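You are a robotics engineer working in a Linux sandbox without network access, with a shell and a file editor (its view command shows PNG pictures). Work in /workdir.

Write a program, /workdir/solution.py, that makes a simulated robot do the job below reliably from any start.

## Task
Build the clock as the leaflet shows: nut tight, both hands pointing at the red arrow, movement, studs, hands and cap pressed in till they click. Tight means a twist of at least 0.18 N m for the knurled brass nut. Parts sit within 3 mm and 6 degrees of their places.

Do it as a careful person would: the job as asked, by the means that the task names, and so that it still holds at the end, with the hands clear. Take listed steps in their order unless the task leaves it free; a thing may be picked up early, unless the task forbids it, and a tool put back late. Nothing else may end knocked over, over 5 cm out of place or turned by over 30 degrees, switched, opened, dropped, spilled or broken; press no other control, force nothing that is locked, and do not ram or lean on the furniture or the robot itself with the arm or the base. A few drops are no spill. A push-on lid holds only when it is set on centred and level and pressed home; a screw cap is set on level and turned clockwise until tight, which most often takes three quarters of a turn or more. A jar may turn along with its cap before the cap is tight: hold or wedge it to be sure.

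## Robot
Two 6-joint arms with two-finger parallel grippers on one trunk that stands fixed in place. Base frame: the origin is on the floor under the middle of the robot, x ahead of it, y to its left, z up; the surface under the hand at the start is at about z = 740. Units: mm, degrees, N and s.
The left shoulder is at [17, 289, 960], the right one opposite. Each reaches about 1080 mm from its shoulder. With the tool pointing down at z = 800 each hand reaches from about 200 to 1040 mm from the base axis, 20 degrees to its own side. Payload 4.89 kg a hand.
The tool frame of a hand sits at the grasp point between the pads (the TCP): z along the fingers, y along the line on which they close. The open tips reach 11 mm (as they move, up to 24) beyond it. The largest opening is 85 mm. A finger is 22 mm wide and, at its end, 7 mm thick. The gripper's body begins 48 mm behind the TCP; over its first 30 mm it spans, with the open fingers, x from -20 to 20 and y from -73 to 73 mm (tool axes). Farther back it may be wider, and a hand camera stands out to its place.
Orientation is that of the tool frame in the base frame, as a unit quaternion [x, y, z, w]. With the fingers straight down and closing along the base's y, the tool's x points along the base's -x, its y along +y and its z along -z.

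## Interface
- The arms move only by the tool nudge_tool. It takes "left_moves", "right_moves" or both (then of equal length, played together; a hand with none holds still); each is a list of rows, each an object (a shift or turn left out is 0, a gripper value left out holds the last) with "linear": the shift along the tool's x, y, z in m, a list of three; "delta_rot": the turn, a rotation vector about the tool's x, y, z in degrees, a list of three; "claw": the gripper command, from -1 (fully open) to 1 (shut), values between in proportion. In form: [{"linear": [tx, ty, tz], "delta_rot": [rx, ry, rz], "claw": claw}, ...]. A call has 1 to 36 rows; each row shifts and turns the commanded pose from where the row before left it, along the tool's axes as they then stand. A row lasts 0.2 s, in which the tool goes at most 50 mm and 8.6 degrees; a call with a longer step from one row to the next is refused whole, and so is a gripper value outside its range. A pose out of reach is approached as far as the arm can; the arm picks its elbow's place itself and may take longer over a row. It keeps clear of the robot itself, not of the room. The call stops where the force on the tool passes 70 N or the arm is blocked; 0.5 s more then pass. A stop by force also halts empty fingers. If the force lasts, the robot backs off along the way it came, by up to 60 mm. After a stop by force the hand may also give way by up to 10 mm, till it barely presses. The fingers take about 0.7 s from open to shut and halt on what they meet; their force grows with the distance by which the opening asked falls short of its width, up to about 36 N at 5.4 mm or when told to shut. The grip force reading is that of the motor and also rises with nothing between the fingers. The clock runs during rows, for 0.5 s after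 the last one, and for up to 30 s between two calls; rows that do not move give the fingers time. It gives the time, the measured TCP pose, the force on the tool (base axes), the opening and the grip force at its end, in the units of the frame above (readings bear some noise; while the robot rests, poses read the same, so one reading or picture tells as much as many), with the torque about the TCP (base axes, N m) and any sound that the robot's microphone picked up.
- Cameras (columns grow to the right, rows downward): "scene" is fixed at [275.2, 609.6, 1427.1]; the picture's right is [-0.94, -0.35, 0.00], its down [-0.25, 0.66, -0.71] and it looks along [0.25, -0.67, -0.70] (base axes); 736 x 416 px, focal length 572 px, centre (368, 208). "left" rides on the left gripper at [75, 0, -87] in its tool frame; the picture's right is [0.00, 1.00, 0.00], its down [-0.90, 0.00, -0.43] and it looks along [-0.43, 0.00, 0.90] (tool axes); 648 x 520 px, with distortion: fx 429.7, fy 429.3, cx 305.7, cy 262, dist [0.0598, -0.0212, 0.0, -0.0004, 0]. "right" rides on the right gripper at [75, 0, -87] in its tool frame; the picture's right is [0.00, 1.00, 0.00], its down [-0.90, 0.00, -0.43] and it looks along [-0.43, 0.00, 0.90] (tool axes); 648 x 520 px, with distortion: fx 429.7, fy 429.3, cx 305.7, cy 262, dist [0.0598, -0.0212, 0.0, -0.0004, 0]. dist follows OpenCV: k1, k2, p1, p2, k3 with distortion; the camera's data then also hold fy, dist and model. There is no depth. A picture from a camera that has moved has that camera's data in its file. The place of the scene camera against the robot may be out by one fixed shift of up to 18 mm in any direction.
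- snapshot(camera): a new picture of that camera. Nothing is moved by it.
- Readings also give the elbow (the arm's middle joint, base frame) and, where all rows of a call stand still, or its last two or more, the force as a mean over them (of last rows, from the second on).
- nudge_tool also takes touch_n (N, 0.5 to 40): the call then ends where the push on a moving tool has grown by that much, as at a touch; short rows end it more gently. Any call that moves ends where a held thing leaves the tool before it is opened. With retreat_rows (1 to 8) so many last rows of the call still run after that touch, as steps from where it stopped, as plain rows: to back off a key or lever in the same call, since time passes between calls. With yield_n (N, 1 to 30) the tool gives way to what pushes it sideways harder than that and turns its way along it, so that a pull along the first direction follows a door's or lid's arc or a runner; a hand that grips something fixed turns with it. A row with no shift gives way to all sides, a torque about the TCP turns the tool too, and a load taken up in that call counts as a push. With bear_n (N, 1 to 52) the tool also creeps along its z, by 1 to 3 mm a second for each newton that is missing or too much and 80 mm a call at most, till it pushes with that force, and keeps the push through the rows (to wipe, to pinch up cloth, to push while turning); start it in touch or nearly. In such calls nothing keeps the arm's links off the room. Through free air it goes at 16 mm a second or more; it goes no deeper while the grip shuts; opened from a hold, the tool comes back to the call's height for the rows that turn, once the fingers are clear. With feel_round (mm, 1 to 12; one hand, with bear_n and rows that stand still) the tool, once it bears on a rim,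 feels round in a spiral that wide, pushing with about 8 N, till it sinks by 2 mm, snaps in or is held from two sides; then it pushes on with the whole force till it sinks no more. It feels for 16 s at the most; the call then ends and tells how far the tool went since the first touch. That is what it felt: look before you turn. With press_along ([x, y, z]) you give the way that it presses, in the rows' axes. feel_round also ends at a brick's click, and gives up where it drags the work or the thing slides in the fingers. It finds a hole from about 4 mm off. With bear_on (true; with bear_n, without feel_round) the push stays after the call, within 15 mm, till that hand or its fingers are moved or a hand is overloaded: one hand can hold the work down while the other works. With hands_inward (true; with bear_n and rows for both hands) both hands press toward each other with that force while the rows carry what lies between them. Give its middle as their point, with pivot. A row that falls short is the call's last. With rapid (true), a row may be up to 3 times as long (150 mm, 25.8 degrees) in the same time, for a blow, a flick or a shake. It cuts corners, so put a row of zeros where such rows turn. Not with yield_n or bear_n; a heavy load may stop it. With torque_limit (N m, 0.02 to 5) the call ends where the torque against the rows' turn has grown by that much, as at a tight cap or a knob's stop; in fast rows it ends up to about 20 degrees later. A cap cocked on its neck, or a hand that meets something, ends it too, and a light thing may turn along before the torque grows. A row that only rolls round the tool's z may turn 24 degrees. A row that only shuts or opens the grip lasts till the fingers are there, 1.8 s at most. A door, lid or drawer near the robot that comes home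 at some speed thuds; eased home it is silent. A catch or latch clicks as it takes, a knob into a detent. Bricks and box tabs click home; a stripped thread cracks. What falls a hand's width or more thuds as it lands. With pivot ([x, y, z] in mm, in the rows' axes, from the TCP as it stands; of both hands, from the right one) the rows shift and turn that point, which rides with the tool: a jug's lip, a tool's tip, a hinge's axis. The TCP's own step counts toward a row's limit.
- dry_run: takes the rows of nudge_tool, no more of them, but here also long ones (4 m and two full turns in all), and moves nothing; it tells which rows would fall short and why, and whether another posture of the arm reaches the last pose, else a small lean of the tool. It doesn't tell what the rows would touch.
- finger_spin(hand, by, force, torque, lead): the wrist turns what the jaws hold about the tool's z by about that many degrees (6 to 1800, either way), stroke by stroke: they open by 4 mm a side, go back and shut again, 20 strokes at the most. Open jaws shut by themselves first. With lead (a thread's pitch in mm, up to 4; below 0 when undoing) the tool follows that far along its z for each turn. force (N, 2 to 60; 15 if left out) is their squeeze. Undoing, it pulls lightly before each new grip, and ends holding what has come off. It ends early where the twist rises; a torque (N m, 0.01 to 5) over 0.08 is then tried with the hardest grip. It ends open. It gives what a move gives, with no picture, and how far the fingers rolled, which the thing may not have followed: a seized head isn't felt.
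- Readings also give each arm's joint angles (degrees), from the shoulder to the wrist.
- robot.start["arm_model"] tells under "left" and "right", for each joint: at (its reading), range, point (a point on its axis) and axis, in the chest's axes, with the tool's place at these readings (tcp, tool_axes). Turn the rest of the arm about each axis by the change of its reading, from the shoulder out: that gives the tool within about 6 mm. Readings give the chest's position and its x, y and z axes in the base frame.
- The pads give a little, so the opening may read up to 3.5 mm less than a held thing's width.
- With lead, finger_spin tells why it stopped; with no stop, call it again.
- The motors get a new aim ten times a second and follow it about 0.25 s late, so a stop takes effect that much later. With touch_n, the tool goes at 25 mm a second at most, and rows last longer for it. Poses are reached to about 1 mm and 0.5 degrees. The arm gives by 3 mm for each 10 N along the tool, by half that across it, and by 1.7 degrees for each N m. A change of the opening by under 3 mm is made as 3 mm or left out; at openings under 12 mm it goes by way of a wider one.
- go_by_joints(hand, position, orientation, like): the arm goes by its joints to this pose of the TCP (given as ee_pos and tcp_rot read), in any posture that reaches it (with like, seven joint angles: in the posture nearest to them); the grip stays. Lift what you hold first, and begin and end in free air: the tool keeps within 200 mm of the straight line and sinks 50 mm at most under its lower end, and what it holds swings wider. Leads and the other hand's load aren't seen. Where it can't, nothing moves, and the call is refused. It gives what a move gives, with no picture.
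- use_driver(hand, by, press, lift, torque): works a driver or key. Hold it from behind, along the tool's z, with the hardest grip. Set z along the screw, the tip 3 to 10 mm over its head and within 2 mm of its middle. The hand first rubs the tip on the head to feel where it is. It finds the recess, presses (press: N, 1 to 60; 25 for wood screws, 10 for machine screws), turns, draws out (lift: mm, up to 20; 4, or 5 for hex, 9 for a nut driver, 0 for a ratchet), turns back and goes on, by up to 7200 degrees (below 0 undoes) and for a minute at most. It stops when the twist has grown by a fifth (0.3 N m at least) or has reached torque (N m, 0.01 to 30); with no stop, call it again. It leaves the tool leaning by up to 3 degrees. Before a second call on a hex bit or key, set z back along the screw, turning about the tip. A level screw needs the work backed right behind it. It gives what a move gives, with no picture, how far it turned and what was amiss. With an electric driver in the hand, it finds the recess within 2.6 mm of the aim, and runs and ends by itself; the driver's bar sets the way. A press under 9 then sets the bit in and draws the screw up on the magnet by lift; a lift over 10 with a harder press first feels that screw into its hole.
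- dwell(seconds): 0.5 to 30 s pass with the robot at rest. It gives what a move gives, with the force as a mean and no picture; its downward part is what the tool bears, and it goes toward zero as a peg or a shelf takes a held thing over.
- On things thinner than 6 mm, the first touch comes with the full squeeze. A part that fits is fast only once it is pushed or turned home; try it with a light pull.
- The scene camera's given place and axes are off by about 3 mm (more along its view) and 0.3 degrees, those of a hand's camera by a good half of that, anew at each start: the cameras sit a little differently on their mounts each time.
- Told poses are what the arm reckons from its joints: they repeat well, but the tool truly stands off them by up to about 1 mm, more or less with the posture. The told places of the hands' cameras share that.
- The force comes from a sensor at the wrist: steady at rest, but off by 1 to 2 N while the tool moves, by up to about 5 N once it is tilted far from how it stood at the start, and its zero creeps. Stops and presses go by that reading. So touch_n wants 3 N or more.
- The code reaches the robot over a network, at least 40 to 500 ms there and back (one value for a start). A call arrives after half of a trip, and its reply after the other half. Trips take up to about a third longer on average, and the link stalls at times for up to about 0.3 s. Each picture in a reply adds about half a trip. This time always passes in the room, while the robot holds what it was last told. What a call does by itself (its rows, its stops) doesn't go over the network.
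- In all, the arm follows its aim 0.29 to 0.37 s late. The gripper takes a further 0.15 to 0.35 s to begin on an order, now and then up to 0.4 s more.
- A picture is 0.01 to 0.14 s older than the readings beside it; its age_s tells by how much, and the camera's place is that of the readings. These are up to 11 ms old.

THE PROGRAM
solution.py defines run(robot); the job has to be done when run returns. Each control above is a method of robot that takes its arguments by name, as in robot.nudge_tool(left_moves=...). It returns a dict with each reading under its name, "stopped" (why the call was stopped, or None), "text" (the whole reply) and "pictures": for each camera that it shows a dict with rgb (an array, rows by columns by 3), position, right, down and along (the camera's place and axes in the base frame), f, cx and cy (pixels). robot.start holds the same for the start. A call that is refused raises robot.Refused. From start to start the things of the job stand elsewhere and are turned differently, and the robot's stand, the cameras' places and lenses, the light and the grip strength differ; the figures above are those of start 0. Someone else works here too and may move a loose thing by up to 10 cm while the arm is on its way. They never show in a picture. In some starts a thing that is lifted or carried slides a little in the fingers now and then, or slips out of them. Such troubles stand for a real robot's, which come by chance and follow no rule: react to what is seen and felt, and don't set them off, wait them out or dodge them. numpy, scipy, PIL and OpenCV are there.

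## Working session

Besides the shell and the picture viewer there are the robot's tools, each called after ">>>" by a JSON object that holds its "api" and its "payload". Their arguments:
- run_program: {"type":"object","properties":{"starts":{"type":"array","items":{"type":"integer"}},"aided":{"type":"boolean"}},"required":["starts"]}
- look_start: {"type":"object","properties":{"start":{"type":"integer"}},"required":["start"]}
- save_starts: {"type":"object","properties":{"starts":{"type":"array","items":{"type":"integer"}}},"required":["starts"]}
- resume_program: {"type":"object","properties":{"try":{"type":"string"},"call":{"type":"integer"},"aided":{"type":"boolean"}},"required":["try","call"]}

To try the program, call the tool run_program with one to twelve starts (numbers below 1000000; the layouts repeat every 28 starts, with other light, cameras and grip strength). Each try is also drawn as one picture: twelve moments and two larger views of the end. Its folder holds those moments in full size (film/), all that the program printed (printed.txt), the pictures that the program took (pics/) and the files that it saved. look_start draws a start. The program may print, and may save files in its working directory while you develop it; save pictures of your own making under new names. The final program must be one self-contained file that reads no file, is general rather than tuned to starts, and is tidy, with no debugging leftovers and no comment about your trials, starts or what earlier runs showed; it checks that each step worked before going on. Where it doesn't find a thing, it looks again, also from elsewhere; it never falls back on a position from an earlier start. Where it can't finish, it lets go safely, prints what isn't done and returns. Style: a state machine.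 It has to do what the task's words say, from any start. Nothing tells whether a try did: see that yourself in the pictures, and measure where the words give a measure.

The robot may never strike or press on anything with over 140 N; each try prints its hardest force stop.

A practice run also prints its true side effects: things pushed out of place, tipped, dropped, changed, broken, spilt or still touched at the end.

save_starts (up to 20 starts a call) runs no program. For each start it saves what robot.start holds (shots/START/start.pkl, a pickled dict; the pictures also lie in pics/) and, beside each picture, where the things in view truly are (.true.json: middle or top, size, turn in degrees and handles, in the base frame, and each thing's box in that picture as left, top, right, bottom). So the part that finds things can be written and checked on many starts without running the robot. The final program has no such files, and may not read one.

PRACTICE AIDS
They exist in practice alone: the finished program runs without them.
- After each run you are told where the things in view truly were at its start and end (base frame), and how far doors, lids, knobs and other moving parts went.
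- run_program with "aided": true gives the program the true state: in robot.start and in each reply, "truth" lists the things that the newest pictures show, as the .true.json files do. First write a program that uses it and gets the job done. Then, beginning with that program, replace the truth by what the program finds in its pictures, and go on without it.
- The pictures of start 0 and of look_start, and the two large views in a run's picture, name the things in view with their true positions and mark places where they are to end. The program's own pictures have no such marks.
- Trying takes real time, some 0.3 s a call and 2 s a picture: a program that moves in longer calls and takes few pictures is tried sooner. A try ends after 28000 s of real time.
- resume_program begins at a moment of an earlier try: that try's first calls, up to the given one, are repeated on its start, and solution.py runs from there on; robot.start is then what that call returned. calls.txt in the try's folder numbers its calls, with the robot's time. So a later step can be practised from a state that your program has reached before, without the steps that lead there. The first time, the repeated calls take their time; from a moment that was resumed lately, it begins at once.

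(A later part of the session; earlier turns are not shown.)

```bash
cd /workdir; cat src/e_motion.py src/f_plans.py
```

```text
# ---------------------------------------------------------------- the arms

ROW_SHIFT, ROW_TURN, ROW_ROLL, MOST_ROWS = 46.0, 8.3, 23.5, 36
TRAVEL_HEIGHT = 850


class Trouble(Exception):
    """A step didn't work out; the job goes on from a new look at the table."""


class Arm:
    """Kinematics of one arm, from the model that the robot gives."""

    JOINTS = [0, 1, 3, 4, 5, 6]

    def __init__(self, model, chest):
        self.zero = np.array(model["at"], float)[self.JOINTS]
        self.limits = np.array(model["range"], float)[self.JOINTS] + (6, -6)
        self.limits[2, 0] = 14.0
        self.limits[4] = 18.0, 162.0
        self.points = carry(chest, model["point"])[self.JOINTS]
        self.axes = np.array([unit(chest[:3, :3] @ model["axis"][j]) for j in self.JOINTS])
        tool_x, _, tool_z = np.array(model["tool_axes"], float)
        self.tool = chest @ pose(model["tcp"], frame(tool_z, tool_x))

    def forward(self, angles):
        """The tool's pose, and a point and the axis of each joint."""
        chain, points, axes = np.eye(4), [], []
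        for point, axis, angle in zip(self.points, self.axes, angles - self.zero):
            points.append(carry(chain, point))
            axes.append(chain[:3, :3] @ axis)
            spin = turn(axis, angle)
            chain = chain @ pose(point - spin @ point, spin)
        return chain @ self.tool, np.array(points), np.array(axes)

    def solve(self, goal):
        """Joint angles for the pose, in the posture of the start, or None if it is out of reach."""
        angles = self.zero.copy()
        for whole in (False, True):
            for _ in range(25):
                at, points, axes = self.forward(angles)
                if whole:
                    askew = cv2.Rodrigues(goal[:3, :3] @ at[:3, :3].T)[0].ravel()
                else:
                    askew = np.cross(at[:3, 2], goal[:3, 2])
                error = np.r_[goal[:3, 3] - at[:3, 3], 400 * askew]
                if np.linalg.norm(error) < (0.5 if whole else 10.0):
                    break
                slopes = np.vstack([np.cross(axes, at[:3, 3] - points).T, 400 * axes.T])
                change = np.degrees(np.linalg.solve(slopes.T @ slopes + 200 * np.eye(6), slopes.T @ error))
                angles += change * min(1.0, 25 / np.abs(change).max())
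            else:
                return None
            roll = bearing(at[:3, :3].T @ goal[:3, 0]) * np.sign(axes[5] @ at[:3, 2])
            angles[5] = wrapped(angles[5] + (0 if whole else roll))
        return angles if np.all((angles > self.limits[:, 0]) & (angles < self.limits[:, 1])) else None

    def reaches(self, *goals):
        return all(self.solve(goal) is not None for goal in goals)

    def outward(self, place):
        """The bearing of a place from the arm's base."""
        return bearing(place - self.points[0])


def claw_for(gap):
    return float(np.clip(1 - 2 * gap / FULL_GAP, -1, 1))


def between(a, b, share):
    spin = turn(turn_vector(a[:3, :3].T @ b[:3, :3]), share)
    return pose(a[:3, 3] + share * (b[:3, 3] - a[:3, 3]), a[:3, :3] @ spin)


def row_count(a, b, shift=ROW_SHIFT):
    """How many rows it takes from one pose to the other, not rounded."""
    return max(np.linalg.norm(b[:3, 3] - a[:3, 3]) / shift,
               np.linalg.norm(turn_vector(a[:3, :3].T @ b[:3, :3])) / ROW_TURN)


def straight(a, b, shift=ROW_SHIFT):
    n = max(1, int(np.ceil(row_count(a, b, shift))))
    return [between(a, b, (i + 1) / n) for i in range(n)]


class Rig:
    """The robot's hands and cameras. It keeps the pose that each hand was last told to take."""

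    def __init__(self, robot):
        self.robot, self.readings = robot, dict(robot.start)
        chest = pose(robot.start["chest position"], np.array(robot.start["chest axes"], float).T)
        self.arms = {hand: Arm(robot.start["arm_model"][hand], chest) for hand in HANDS}
        self.aim = {hand: self.tool(hand) for hand in HANDS}
        self.aim_age = dict.fromkeys(HANDS, 5)
        self.mount = {hand: np.zeros(6) for hand in HANDS}
        self.wood = dict.fromkeys(HANDS)
        self.clicks = 0

    def tool(self, hand):
        return pose(self.readings[hand + "_ee_pos"], Rotation.from_quat(self.readings[hand + "_tcp_rot"]).as_matrix())

    def angles(self, hand):
        return np.array(self.readings[hand + "_joint angles"], float)[Arm.JOINTS]

    def gap(self, hand):
        return self.readings[hand + "_finger_gap"]

    def twist(self, hand):
        """The torque on the tool about the vertical."""
        return self.readings[hand + "_torque"][2]

    def call(self, control, **arguments):
        try:
            reply = getattr(self.robot, control)(**arguments)
        except self.robot.Refused as refusal:
            raise Trouble(f"{control} was refused: {refusal}") from None
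        self.readings.update(reply)
        self.clicks += any(line.startswith("heard") and "snap" in line for line in reply["text"].splitlines())
        return reply

    def snapshot(self, hand):
        picture = self.call("snapshot", camera=hand)["pictures"][hand]
        view = View(picture, hand, self.tool(hand), self.gap(hand), self.wood[hand])
        view.correct(self.mount[hand])
        self.wood[hand] = view.wood
        return view

    def forget_aim(self, hand):
        self.aim[hand], self.aim_age[hand] = self.tool(hand), 1

    def follow(self, paths, gaps=None, **options):
        """Plays lists of poses, a row each, and tells why the call stopped early, if it did."""
        gaps = gaps or {}
        length = max(map(len, paths.values()))
        for first in range(0, length, MOST_ROWS):
            moves = {}
            for hand, path in paths.items():
                moves[hand + "_moves"] = rows = []
                for i in range(first, min(length, first + MOST_ROWS)):
                    goal = path[min(i, len(path) - 1)]
                    step = inverse(self.aim[hand]) @ goal
                    rows.append({"linear": (step[:3, 3] / 1000).round(7).tolist(),
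                                 "delta_rot": turn_vector(step[:3, :3]).round(5).tolist()})
                    self.aim[hand] = goal
                if hand in gaps and first == 0:
                    rows[0]["claw"] = claw_for(gaps[hand])
            stopped = self.call("nudge_tool", **moves, **options)["stopped"]
            for hand in paths:
                self.reconcile(hand, bool(stopped) or "bear_n" in options)
            if stopped:
                return stopped
        return None

    def reconcile(self, hand, lost):
        """After a stop the aim starts anew at the reading, and then settles over the next moves."""
        if lost or row_count(self.aim[hand], self.tool(hand), 25.0) > 0.25:
            self.forget_aim(hand)
        else:
            self.aim_age[hand] += 1
            self.aim[hand] = between(self.aim[hand], self.tool(hand), 1 / min(self.aim_age[hand], 8))

    def grip(self, hand, gap):
        self.call("nudge_tool", **{hand + "_moves": [{"claw": claw_for(gap)}]})
        return self.gap(hand)

    def slide(self, hand, goal, shift=ROW_SHIFT, gap=None, **options):
        return self.follow({hand: straight(self.aim[hand], goal, shift)},
                           None if gap is None else {hand: gap}, **options)

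    def route(self, hand, goal, height):
        """A way to the goal in three legs: up to the height, across with the wrist turning evenly, and down."""
        arm, start = self.arms[hand], self.aim[hand]
        above_start = shifted(start, Z * max(0.0, height - start[2, 3]))
        above_goal = shifted(goal, Z * max(0.0, height - goal[2, 3]))
        first, last = self.angles(hand), arm.solve(goal)
        if last is None:
            raise Trouble(f"the {hand} hand can't reach {goal[:3, 3].round()}")
        askew = [inverse(arm.forward(q)[0]) @ at for q, at in ((first, start), (last, goal))]
        n = max(1, int(np.ceil(max(row_count(above_start, above_goal), np.abs(last - first)[3:].max() / 12))))
        while True:
            across = [pose(between(above_start, above_goal, t)[:3, 3],
                           (arm.forward(first + t * (last - first))[0] @ between(*askew, t))[:3, :3])
                      for t in np.arange(1, n + 1) / n]
            longest = max(row_count(a, b) for a, b in zip([above_start] + across, across))
            if longest < 1.02:
                break
            n = max(n + 1, int(n * longest))
        up = straight(start, above_start) + [above_start] if height > start[2, 3] + 1 else []
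        down = [above_goal] + straight(above_goal, goal) if height > goal[2, 3] + 1 else []
        return up, across, down

    def safe_route(self, hand, goal, solids, load):
        """The lowest way to the goal on which the gripper and its load keep off the solids."""
        points = np.vstack([gripper_points(round(self.gap(hand))), load])
        far = level_distance(self.aim[hand][:3, 3], goal[:3, 3]) > 130
        for height in range(TRAVEL_HEIGHT if far else TRAVEL_HEIGHT - 50, 1060, 25):
            up, across, down = self.route(hand, goal, height)
            start = up[-1] if up else self.aim[hand]
            swept = [between(a, b, share) for a, b in zip([start] + across, across) for share in (0.33, 0.67, 1)]
            if all(clearance(carry(at, points), solids, 12.0) > 11 for at in swept):
                break
        return up + across + down

    def travel(self, goals, solids=(), loads=None, gaps=None):
        """Takes one hand or both to poses in free air. Loads are points in tool axes."""
        for _ in range(2):
            stopped = self.follow({hand: self.safe_route(hand, goal, solids, (loads or {}).get(hand, [0 * Z]))
                                   for hand, goal in goals.items()}, gaps)
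            if all(row_count(self.tool(hand), goal, 12.0) < 0.3 for hand, goal in goals.items()):
                return
            if stopped:
                raise Trouble(f"a move was stopped: {stopped.split(';')[0]}")
        raise Trouble("a hand didn't get to its place")


# ---------------------------------------------------------------- grasps and other plans

PITCHES = (0, 10, -10, 20, -20)
HOVER, STAND_OFF = 32.0, 45.0


class Use(Enum):
    SET_IN = auto()
    PASS_ON = auto()
    SET_ASIDE = auto()


@dataclass
class Grasp:
    use: Use
    tool: np.ndarray
    width: float
    cost: float
    opening: float = 0.0


def tool_at(tips, approach, closing, width):
    """The tool's pose when its finger tips hold this width on either side of a point."""
    return pose(tips - approach * tip_reach(width), np.column_stack([np.cross(closing, approach), closing, approach]))


def tool_on_top(part, closing, pitch, level, width, corner=7.0):
    """The tool along the part's axis, or pitched with the tips' low corner so far beside it, down to a level."""
    approach = turn(closing, pitch) @ -part.axis
    across = np.cross(closing, approach)
    low = -np.sign(across @ part.axis) * across if pitch else 0 * X
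    tips = carry(part.pose, level * Z) + corner * (low - (low @ part.axis) * part.axis) - FINGER_HALF_WIDTH * low
    return tool_at(tips, approach, closing, width)


def closings(part):
    """The level lines on which the fingers may close on a part."""
    if part.kind in (HOUR, MINUTE):
        return [part.pose[:3, 1], -part.pose[:3, 1]]
    if 15 < part.tilt < 165:
        return [sign * unit(np.cross(part.axis, Z)) for sign in (1, -1)]
    return list(carry(pose(axes=part.pose[:3, :3]), [heading(a) for a in range(0, 360, 15)]))


def span(points, line):
    """The middle and the width of the points along a line."""
    along = points @ line
    return (along.max() + along.min()) / 2, along.max() - along.min()


def setting_grasps(part):
    """Grasps from the part's top, with which it can go straight into the clock."""
    kind = part.kind
    pitches = (0,) if kind in (WASHER, NUT) else PITCHES if part.tilt < 15 else PITCHES + (30, -30)
    for closing, pitch, (rank, level) in itertools.product(closings(part), pitches, enumerate(kind.tips)):
        tool = tool_on_top(part, closing, pitch, level, kind.width)
        if angle_between(tool[:3, 2], -Z) < 34:
            for offset in (0,) if pitch else (0, 4, -4):
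                cost = 0.3 * abs(pitch) + 0.6 * abs(offset) + 8 * rank
                yield Grasp(Use.SET_IN, tool @ pose(offset * X), kind.width, cost)


def passing_grasps(part):
    """Grasps by the foot of a part that lies or stands on its head, which leave its top to the other hand."""
    kind = part.kind
    if kind.handle is None:
        return
    if abs(part.tilt - 90) < 15:
        closing = unit(np.cross(Z, part.axis))
        approach = np.cross(closing, part.axis)
        width = kind.pin or span(part.pieces[0], closing)[1]
        depth = part.middle[2] - part.points[:, 2].min() - 1.5
        for share in (1.0, 0.7):
            tips = carry(part.pose, (kind.handle - FINGER_HALF_WIDTH) * Z) + share * depth * approach
            yield Grasp(Use.PASS_ON, tool_at(tips, approach, closing, width), width, 18 - 3 * share)
    elif part.tilt > 165:
        width = kind.pin or kind.width
        for closing, offset in itertools.product(closings(part), (0, 5, -5)):
            tool = tool_at(carry(part.pose, kind.handle * Z), part.axis, closing, width)
            yield Grasp(Use.PASS_ON, tool @ pose(offset * X), width, 15 + 0.4 * abs(offset))


def shifting_grasps(part):
    """Grasps from straight above, good only for putting the part down elsewhere."""
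    lines = [(unit(closing * (1, 1, 0)), part.pieces[0]) for closing in closings(part)]
    if abs(part.tilt - 90) < 15 and part.kind is not MOVEMENT:
        lines += [(sign * unit(part.axis * (1, 1, 0)), part.points) for sign in (1, -1)]
    for (closing, points), offset, rise in itertools.product(lines, (0, 4, -4, 8, -8), (1.5, 4.0)):
        centre, width = span(points, closing)
        tips = part.middle + closing * (centre - part.middle @ closing)
        tips[2] = part.pieces[0][:, 2].min() + rise
        if tips[2] < part.middle[2] - 1:
            tool = tool_at(tips, -Z, closing, width) @ pose(offset * X)
            yield Grasp(Use.SET_ASIDE, tool, width, 40 + 0.5 * abs(offset) + rise + 2 * (len(points) > len(part.pieces[0])))


def room(tool, gaps, solids):
    """The least room beside the fingers at these openings, or -1 if they touch something."""
    points = carry(tool, np.vstack([gripper_points(round(gap)) for gap in gaps]))
    return clearance(points + 5 * Z, solids, 5.0) if clearance(points, solids, 1.0) > 0.45 else -1.0


def held_by(tool, part):
    """The part in tool axes, as the pads centre and square it."""
    held = Part(part.kind, inverse(tool) @ part.pose)
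    if abs(held.axis[1]) > 0.5:
        return held
    axes = frame(held.axis * (1, 0, 1), held.pose[:3, 0])
    return Part(part.kind, pose(held.middle * (1, 0, 1) - axes[:, 2] * part.kind.middle, axes))


class Planner:
    """Works out poses for the hands from what is known of the table."""

    def __init__(self, rig, bench):
        self.rig, self.bench = rig, bench

    def awkwardness(self, hand, tool):
        """Grows with the wrist's turn from where it is and from the middle of its range."""
        outward = heading(self.rig.arms[hand].outward(tool[:3, 3]))
        return (angle_between(tool[:3, 0], self.rig.aim[hand][:3, 0]) + angle_between(tool[:3, 0], -outward)) / 120

    def best(self, hand, options, rise):
        """Of (cost, tool) options, the cheapest that the hand reaches, there and so much higher."""
        for _, tool in sorted(options, key=lambda option: option[0] + self.awkwardness(hand, option[1])):
            if self.rig.arms[hand].reaches(tool, shifted(tool, rise * Z)):
                return tool
        return None

    def viewpoint(self, hand, point, slant, height, without=()):
        """A pose from which the camera looks down on the point at this slant, with little in between."""
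        solids, options = self.bench.solids(without), []
        near = point + block((-6, 6), (-6, 6), (-4, 2))
        for yaw in range(0, 360, 20):
            eye = point + height * (Z - np.tan(np.radians(slant)) * heading(yaw))
            tool = pose(eye - tool_axes(yaw) @ CAMERA_PLACE, tool_axes(yaw))
            if clearance(carry(tool, gripper_points(FULL_GAP)), solids, 15.0) >= 15:
                hidden = np.any([solid.crossed(eye, near) for solid in solids
                                 if solid.clearance(near, 50.0) < 50] + [near[:, 0] < 0], axis=0)
                options.append((5 * hidden.mean(), tool))
        return self.best(hand, options, 20.0)

    def seat(self, hand, step, held, gaps=()):
        """The tool's pose with the held part in its seat; with gaps, one that leaves the fingers room."""
        solids, options = self.bench.solids() if gaps else [], []
        for spin in (0,) if step.kind.keyed else range(0, 360, 15):
            tool = step.seat(self.bench.dial) @ pose(axes=turn(Z, spin)) @ inverse(held.pose)
            spare = clearance(carry(shifted(tool, 8 * Z), gripper_points(round(max(gaps)))), solids, 7.0) if gaps else 7
            options.append((7 - spare, tool))
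        return self.best(hand, options, 65.0)

    def taking(self, hand, step, part, giver):
        """How the hand takes a part by its top from the giver's tool, so that it can set it in."""
        kind, across = part.kind, unit(np.cross(part.axis, giver[:3, 1]))
        for pitch in PITCHES:
            options = []
            for roll in (0, 180) + ((25, -25, 155, -155) if kind.keyed else ()):
                tool = tool_on_top(part, turn(part.axis, roll) @ across, pitch,
                                   max(kind.tips[0], kind.handle + 3.5), kind.width)
                angles = self.rig.arms[hand].solve(tool)
                if angles is not None and self.rig.arms[hand].reaches(shifted(tool, STAND_OFF * part.axis)):
                    options.append((abs(angles[5]) + 60 * bool(roll % 180), tool))
            for _, tool in sorted(options, key=lambda option: option[0]):
                if self.seat(hand, step, held_by(tool, part)) is not None:
                    return tool
        return None

    def meeting(self, hand, step, held):
        """The poses of the giving and the taking tool: in a V for a lying part, else face to face."""
        side = SIDE[hand]
        if abs(held.axis[2]) < 0.5:
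            place, axes = np.array([520.0, 0.0, 860.0]), frame(-side * Y - Z, side * Y - Z)
        else:
            place, axes = np.array([520.0, -40 * side, 915.0]), frame(heading(-40 * side) - 0.18 * Z, Z)
        giver = pose(place - axes @ held.middle, axes)
        taker = self.taking(OTHER[hand], step, Part(held.kind, giver @ held.pose), giver)
        return None if taker is None else (giver, taker)

    def grasp(self, hand, step, part, without=()):
        """The best grasp on a loose part for this step; with no step, one for setting it aside."""
        solids = [solid for solid in self.bench.solids([part, *without]) if solid.clearance(part.points, 140.0) < 140]
        grasps = list(shifting_grasps(part))
        if step is not None:
            grasps += list(setting_grasps(part)) + list(passing_grasps(part))
        for grasp in grasps:
            grasp.cost += self.awkwardness(hand, grasp.tool)
        best, leads_on = None, {}
        for grasp in sorted(grasps, key=lambda grasp: grasp.cost):
            if best is not None and grasp.cost >= best.cost:
                break
            widest = max(grasp.width, part.kind.width - 5 if grasp.use is Use.PASS_ON and part.tilt < 165 else 0)
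            spare, margin = max((min(room(grasp.tool, (widest + 2 * margin, grasp.width), solids), margin), margin)
                                for margin in (5.0, 3.5, 2.0))
            grasp.opening = widest + 2 * margin
            grasp.cost += 0.3 * (5 - spare) ** 2 + 30 * max(0.0, 1.5 - spare)
            if spare < 0.5 or best is not None and grasp.cost >= best.cost:
                continue
            held = held_by(grasp.tool, part)
            key = (grasp.use, *held.pose[:3, (0, 2) if part.kind.keyed else (2,)].round(2).ravel())
            if leads_on.get(key, True) and self.rig.arms[hand].reaches(grasp.tool, shifted(grasp.tool, 60 * Z)):
                if key not in leads_on and grasp.use is not Use.SET_ASIDE:
                    follow_up = self.seat if grasp.use is Use.SET_IN else self.meeting
                    leads_on[key] = follow_up(hand, step, held) is not None
                if leads_on.get(key, True):
                    best = grasp
        return best

    def free_spot(self, hand, held):
        """The tool's pose that sets the held part on bare table, clear of all else and in reach of both hands."""
        solids, start = self.bench.solids(), self.rig.aim[hand][:3, 3]
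        places = sorted(block(range(400, 801, 20), range(-340, 341, 20), (TABLE,)),
                        key=lambda place: level_distance(place, start) + 0.5 * level_distance(place, (560, 0)))
        for spare, place in itertools.product((45.0, 28.0), places):
            radius = held.kind.size + spare
            if all(solid.clearance(place[None], radius) >= radius for solid in solids) and self.bench.is_bare(place, radius):
                options, outward = [], heading(self.rig.arms[hand].outward(place))
                for yaw in range(0, 360, 15):
                    axes = tool_axes(yaw)
                    part = Part(held.kind, pose(axes=axes) @ held.pose)
                    lowest = min(part.points[:, 2].min(), -tip_reach(self.rig.gap(hand)))
                    way = 1 if part.tilt > 75 else -1
                    options.append((-4 * way * part.axis @ outward,
                                    pose(place - part.middle * (1, 1, 0) - lowest * Z, axes)))
                tool = self.best(hand, options, 60.0)
                if tool is not None:
                    return tool
        raise Trouble("there is no free spot on the table")
```

```bash
cd /workdir; cat src/g_job.py src/z_dev.py dev.py sv.py lg.py mont.py exp/s1.py
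```

```text
# ---------------------------------------------------------------- the job

PARK = {hand: pose((430.0, SIDE[hand] * 430.0, 1000.0), tool_axes(0)) for hand in HANDS}
THREAD_PITCH, TIGHT, AIMED_TWIST = 1.5, 0.18, 0.28
TRIES_PER_STEP = 8


class State(Enum):
    SURVEY = auto()
    CALIBRATE = auto()
    CHOOSE = auto()
    LOOK = auto()
    PICK = auto()
    HAND_OVER = auto()
    SET_ASIDE = auto()
    SET_IN = auto()
    TIGHTEN = auto()
    PRESS = auto()
    CHECK = auto()
    INSPECT = auto()
    RECOVER = auto()
    FINISH = auto()
    DONE = auto()


class Job:
    """The state machine. Each state has a method of its name, which returns the next state."""

    def __init__(self, robot):
        self.rig, self.bench = Rig(robot), Bench()
        self.planner = Planner(self.rig, self.bench)
        self.uncalibrated = list(HANDS)
        self.views = []
        self.tries = dict.fromkeys(LEAFLET + [None], 0)
        self.hand = HANDS[0]
        self.part, self.grasp = None, None
        self.held, self.held_width = None, 0.0
        self.pressed = False

    def run(self):
        state = State.SURVEY
        while state is not State.DONE:
            try:
                state = getattr(self, state.name.lower())()
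            except Trouble as trouble:
                print(f"{self.step or 'inspection'}: {trouble}")
                self.tries[self.step] += 1
                state = State.RECOVER if self.tries[self.step] < TRIES_PER_STEP else State.FINISH

    @property
    def step(self):
        return next((step for step in LEAFLET if step not in self.bench.done), None)

    def survey(self):
        """Both hands look over their halves of the table, from other places after each failure."""
        beside = (230.0, 150.0, 340.0)[max(0, self.tries[self.step] - 1) % 3]
        self.views = []
        for x, lean in ((410.0, -12.0), (550.0, -12.0), (690.0, -5.0)):
            axes = tool_axes(0, lean)
            self.go({hand: pose((x, SIDE[hand] * beside, 1130.0) - axes @ CAMERA_PLACE, axes) for hand in HANDS},
                    dict.fromkeys(HANDS, FULL_GAP))
            self.views += [self.rig.snapshot(hand) for hand in HANDS]
        self.go({"right": pose((590.0, 0.0, 1040.0), tool_axes(0, -12))})
        self.views.append(self.rig.snapshot("right"))
        self.find_dial(self.views)
        if self.uncalibrated:
            return State.CALIBRATE
        self.bench.take_stock(self.views)
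        return State.CHOOSE

    def calibrate(self):
        """Measures how each hand's camera sits on its mount, from the dial's holes."""
        top = carry(self.bench.dial, DIAL_HEIGHT * Z)
        while self.uncalibrated:
            hand, views = self.uncalibrated[-1], []
            outward = self.rig.arms[hand].outward(top) / 2
            for yaw, lean, distance in ((-45, 0, 250), (0, 18, 230), (45, 0, 250)):
                axes = tool_axes(outward + yaw, lean)
                self.go({hand: pose(top - axes @ (distance * CAMERA_AXIS + CAMERA_PLACE), axes)})
                views.append(self.rig.snapshot(hand))
            self.find_dial(views)
            fix = mount_error(self.bench.dial, views)
            if fix is None:
                raise Trouble(f"the {hand} camera doesn't show the dial's holes well")
            self.rig.mount[self.uncalibrated.pop()] = fix
            self.views += views
        for view in self.views:
            view.correct(self.rig.mount[view.hand])
        self.find_dial(self.views[-6:])
        self.bench.take_stock(self.views)
        return State.CHOOSE

    # ------------------------------------------------------------ shared moves

    def go(self, goals, gaps=None):
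        """Takes hands to poses through free air; a hand without one gets out of the way."""
        solids = [] if self.bench.dial is None else self.bench.solids()
        loads = {self.hand: self.held.points} if self.held else {}
        idle = {hand: PARK[hand] for hand in HANDS
                if hand not in goals and row_count(self.rig.aim[hand], PARK[hand]) > 0.5}
        self.rig.travel({**goals, **idle}, solids, loads, gaps)

    def find_dial(self, views):
        known = self.bench.dial
        dial = find_dial(views, self.bench.filled, bearing(known[:3, 0]) if Step(HOUR) in self.bench.done else None)
        if dial is None:
            raise Trouble("the dial isn't in sight")
        self.bench.dial = dial


def run(robot):
    Job(robot).run()


# ---- development harness (not part of the final program)
import pickle as _pickle, time as _time
np.set_printoptions(precision=2, suppress=True, linewidth=220)
_RESUME = None


class _Recorder:
    def __init__(self, robot):
        self.robot, self.Refused, self.start, self.n = robot, robot.Refused, robot.start, 0
        self.file, self.old = open("log.pkl", "wb"), None
        if _RESUME:
            self.old = open("/workdir/runs/%s/log.pkl" % _RESUME[0], "rb")
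            self.start = self.replay("start")
        self.store("start", {}, self.start)

    def replay(self, name):
        was, _, reply = _pickle.load(self.old)
        assert was == name, "replay differs at call %d: %s, was %s" % (self.n + 1, name, was)
        reply["pictures"] = {c: dict(p, rgb=cv2.imdecode(p["rgb"], 1)) for c, p in reply["pictures"].items()}
        return reply

    def store(self, name, kw, reply):
        out = dict(reply)
        out["pictures"] = {c: dict(p, rgb=cv2.imencode(".png", p["rgb"])[1]) for c, p in reply.get("pictures", {}).items()}
        _pickle.dump((name, kw, out), self.file); self.file.flush()

    def __getattr__(self, name):
        def call(**kw):
            if _RESUME and self.n < _RESUME[1]:
                reply = self.replay(name)
            else:
                reply = getattr(self.robot, name)(**kw)
            self.n += 1
            self.store(name, kw, reply)
            return reply
        return call


_run = run


def run(robot):
    import traceback
    recorder, out, plain = _Recorder(robot), open("notes.txt", "w"), print
    def to_file(*a, **k):
        plain(f"[{recorder.n}]", *a, file=out); out.flush()
    globals()["print"] = to_file
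    globals()["_recorder"] = recorder
    t = _time.time()
    try:
        _run(recorder)
    except Exception:
        to_file(traceback.format_exc())
        plain("CRASH", traceback.format_exc()[-200:])
    plain("real time %.0f s, cpu %.0f s" % (_time.time() - t, _time.process_time()))
import glob,json,pickle,time,sys
for f in sorted(glob.glob('/workdir/src/[a-y]*.py')): exec(compile(open(f).read(),f,'exec'))
from mont import mont
np.set_printoptions(precision=2,suppress=True,linewidth=200)
def loadview(f,hand,wood=None):
    d=json.load(open(f+'.json')); d['rgb']=cv2.imread(f+'.png')[:,:,::-1].copy()
    return View(d,hand,pose(d['tcp'],Rotation.from_quat(d['rot']).as_matrix()),d['gap'],wood)
def survey_views(run):
    vs=[]
    for h in HANDS:
        first=loadview(f'{run}/{h[0].upper()}0',h)
        vs+=[first]+[loadview(f'{run}/{h[0].upper()}{k}',h,first.wood) for k in (1,2)]
    return vs
def truth(s): return json.load(open(f'/workdir/shots/{s%28}/pics/000_scene.true.json'))['things']
def crop(view,point,reach,parts=(),colour=None,size=240):
    c=view.project(point);half=reach/view.pixel_size(point);k=size/2/half
    M=np.array([[k,0,size/2-k*c[0]],[0,k,size/2-k*c[1]]])
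    im=np.uint8(np.clip(cv2.warpAffine(view.rgb,M,(size,size),flags=cv2.INTER_CUBIC),0,255))[:,:,::-1].copy()
    if colour:
        m=np.uint8(cv2.warpAffine(view.score(colour),M,(size,size),borderValue=-1)>0)
        cv2.drawContours(im,cv2.findContours(m,cv2.RETR_LIST,cv2.CHAIN_APPROX_NONE)[0],-1,(255,255,255),1)
    for p in parts:
        pts=outline(view,[carry(p.pose,q) for q in p.kind.pieces],4/k)
        for q,ok in zip(view.project(pts),view.sees(pts)): cv2.circle(im,tuple(int(round(x)) for x in M@np.r_[q,1]),1,(255,0,0) if ok else (0,255,255),-1)
    return im
from lg import calls
def views_of(run,mount=None,upto=10**9,first=0):
    """{call number: View} of a logged try"""
    out={};wood={};rd={}
    for i,(n,kw,r) in enumerate(calls(run)):
        rd.update(r)
        if i>upto: break
        if n=='snapshot' and kw['camera'] in HANDS and (i>=first or kw['camera'] not in wood):
            h=kw['camera'];p=dict(r['pictures'][h]);p['rgb']=cv2.imdecode(p['rgb'],1)
            v=View(p,h,pose(rd[h+'_ee_pos'],Rotation.from_quat(rd[h+'_tcp_rot']).as_matrix()),rd[h+'_finger_gap'],wood.get(h));wood[h]=v.wood
            if mount: v.correct(np.array(mount[h]))
            v.truth=r.get('truth');out[i]=v
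    return out
from dev import *
import os
def load(run,n=23):
    mount=pickle.load(open(run+'/mount.pkl','rb'))
    return [v for i,v in views_of(run,mount,n).items()][:13]
def report(b,s):
    T=truth(s); o=[]
    for p in b.loose:
        c=(p.points.min(0)+p.points.max(0))/2
        tt=min(T,key=lambda x:np.linalg.norm(np.array(x['centre'])-c)); d=np.linalg.norm(np.array(tt['centre'])-c)
        o.append('%s(%.0f,%.0f,%.0f t%.0f m%.2f%s)'%(p.kind.name[:3],*c[:2],c[2]-740,p.tilt,p.misfit,'' if d>25 else ' d%.0f'%d+('' if abs(tt['tilt']-p.tilt)<10 else ' WRONG t%d'%tt['tilt'])))
    return o
def draw(b,vs,name):
    ims=[]
    for v in vs:
        im=np.uint8(v.rgb)[:,:,::-1].copy()
        for sol in b.solids():
            if ((sol.points-v.position)@v.axes[:,2]).min()>20: cv2.polylines(im,[cv2.convexHull(np.int32(v.project(sol.points)))],True,(255,0,0),1)
        ims.append(im)
    mont(ims,3,name,0.8)
if __name__=='__main__':
  for run in sys.argv[1:]:
    s=int(run.split('start')[1]); vs=load('runs/'+run)
    t=time.time()
    b=Bench(); b.dial=find_dial(vs[-6:]); b.take_stock(vs)
    print('start',s,'t %.1f'%(time.time()-t),'racks',[(r[:2,3].round().tolist(),round(bearing(r[:3,0]))) for r in b.racks],'rest',None if b.rest is None else b.rest[:2,3].round(),'leaf',[w.points[:2,:2].round().tolist() for w in b.leaflets])
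    o=report(b,s); print('  ',len(o),' '.join(o))
  draw(b,vs[:6],'v/m.png')
import pickle,sys
def calls(run):
    out=[]
    with open(run+'/log.pkl','rb') as f:
        while True:
            try: out.append(pickle.load(f))
            except EOFError: return out
if __name__=='__main__':
    for i,(n,kw,r) in enumerate(calls(sys.argv[1])):
        ex=[l.split('; the comm')[0] for l in r['text'].split('\n') if not l.startswith(('left_','right_','chest','time_s','left j','right j'))]
        if n!='snapshot' and i and ex: print(i,n,{k:v for k,v in kw.items() if 'moves' not in k},ex)
import sys,cv2,numpy as np
def mont(ims,cols,out,scale=1):
    h=max(i.shape[0] for i in ims);w=max(i.shape[1] for i in ims)
    rows=(len(ims)+cols-1)//cols
    M=np.zeros((rows*h,cols*w,3),np.uint8)
    for k,i in enumerate(ims):
        M[k//cols*h:k//cols*h+i.shape[0],k%cols*w:k%cols*w+i.shape[1]]=i
    if scale!=1: M=cv2.resize(M,None,fx=scale,fy=scale,interpolation=cv2.INTER_CUBIC if scale>1 else cv2.INTER_AREA)
    cv2.imwrite(out,M)
if __name__=='__main__':
    mont([cv2.imread(f) for f in sys.argv[4:]],int(sys.argv[2]),sys.argv[1],float(sys.argv[3]))


Bench.take_stock=lambda self,views: None
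def _choose(self):
    _pickle.dump(self.rig.mount,open('mount.pkl','wb')); print(self.rig.mount,self.bench.dial[:3,3]); return State.DONE
Job.choose=_choose
Job.recover=lambda self: State.DONE
```

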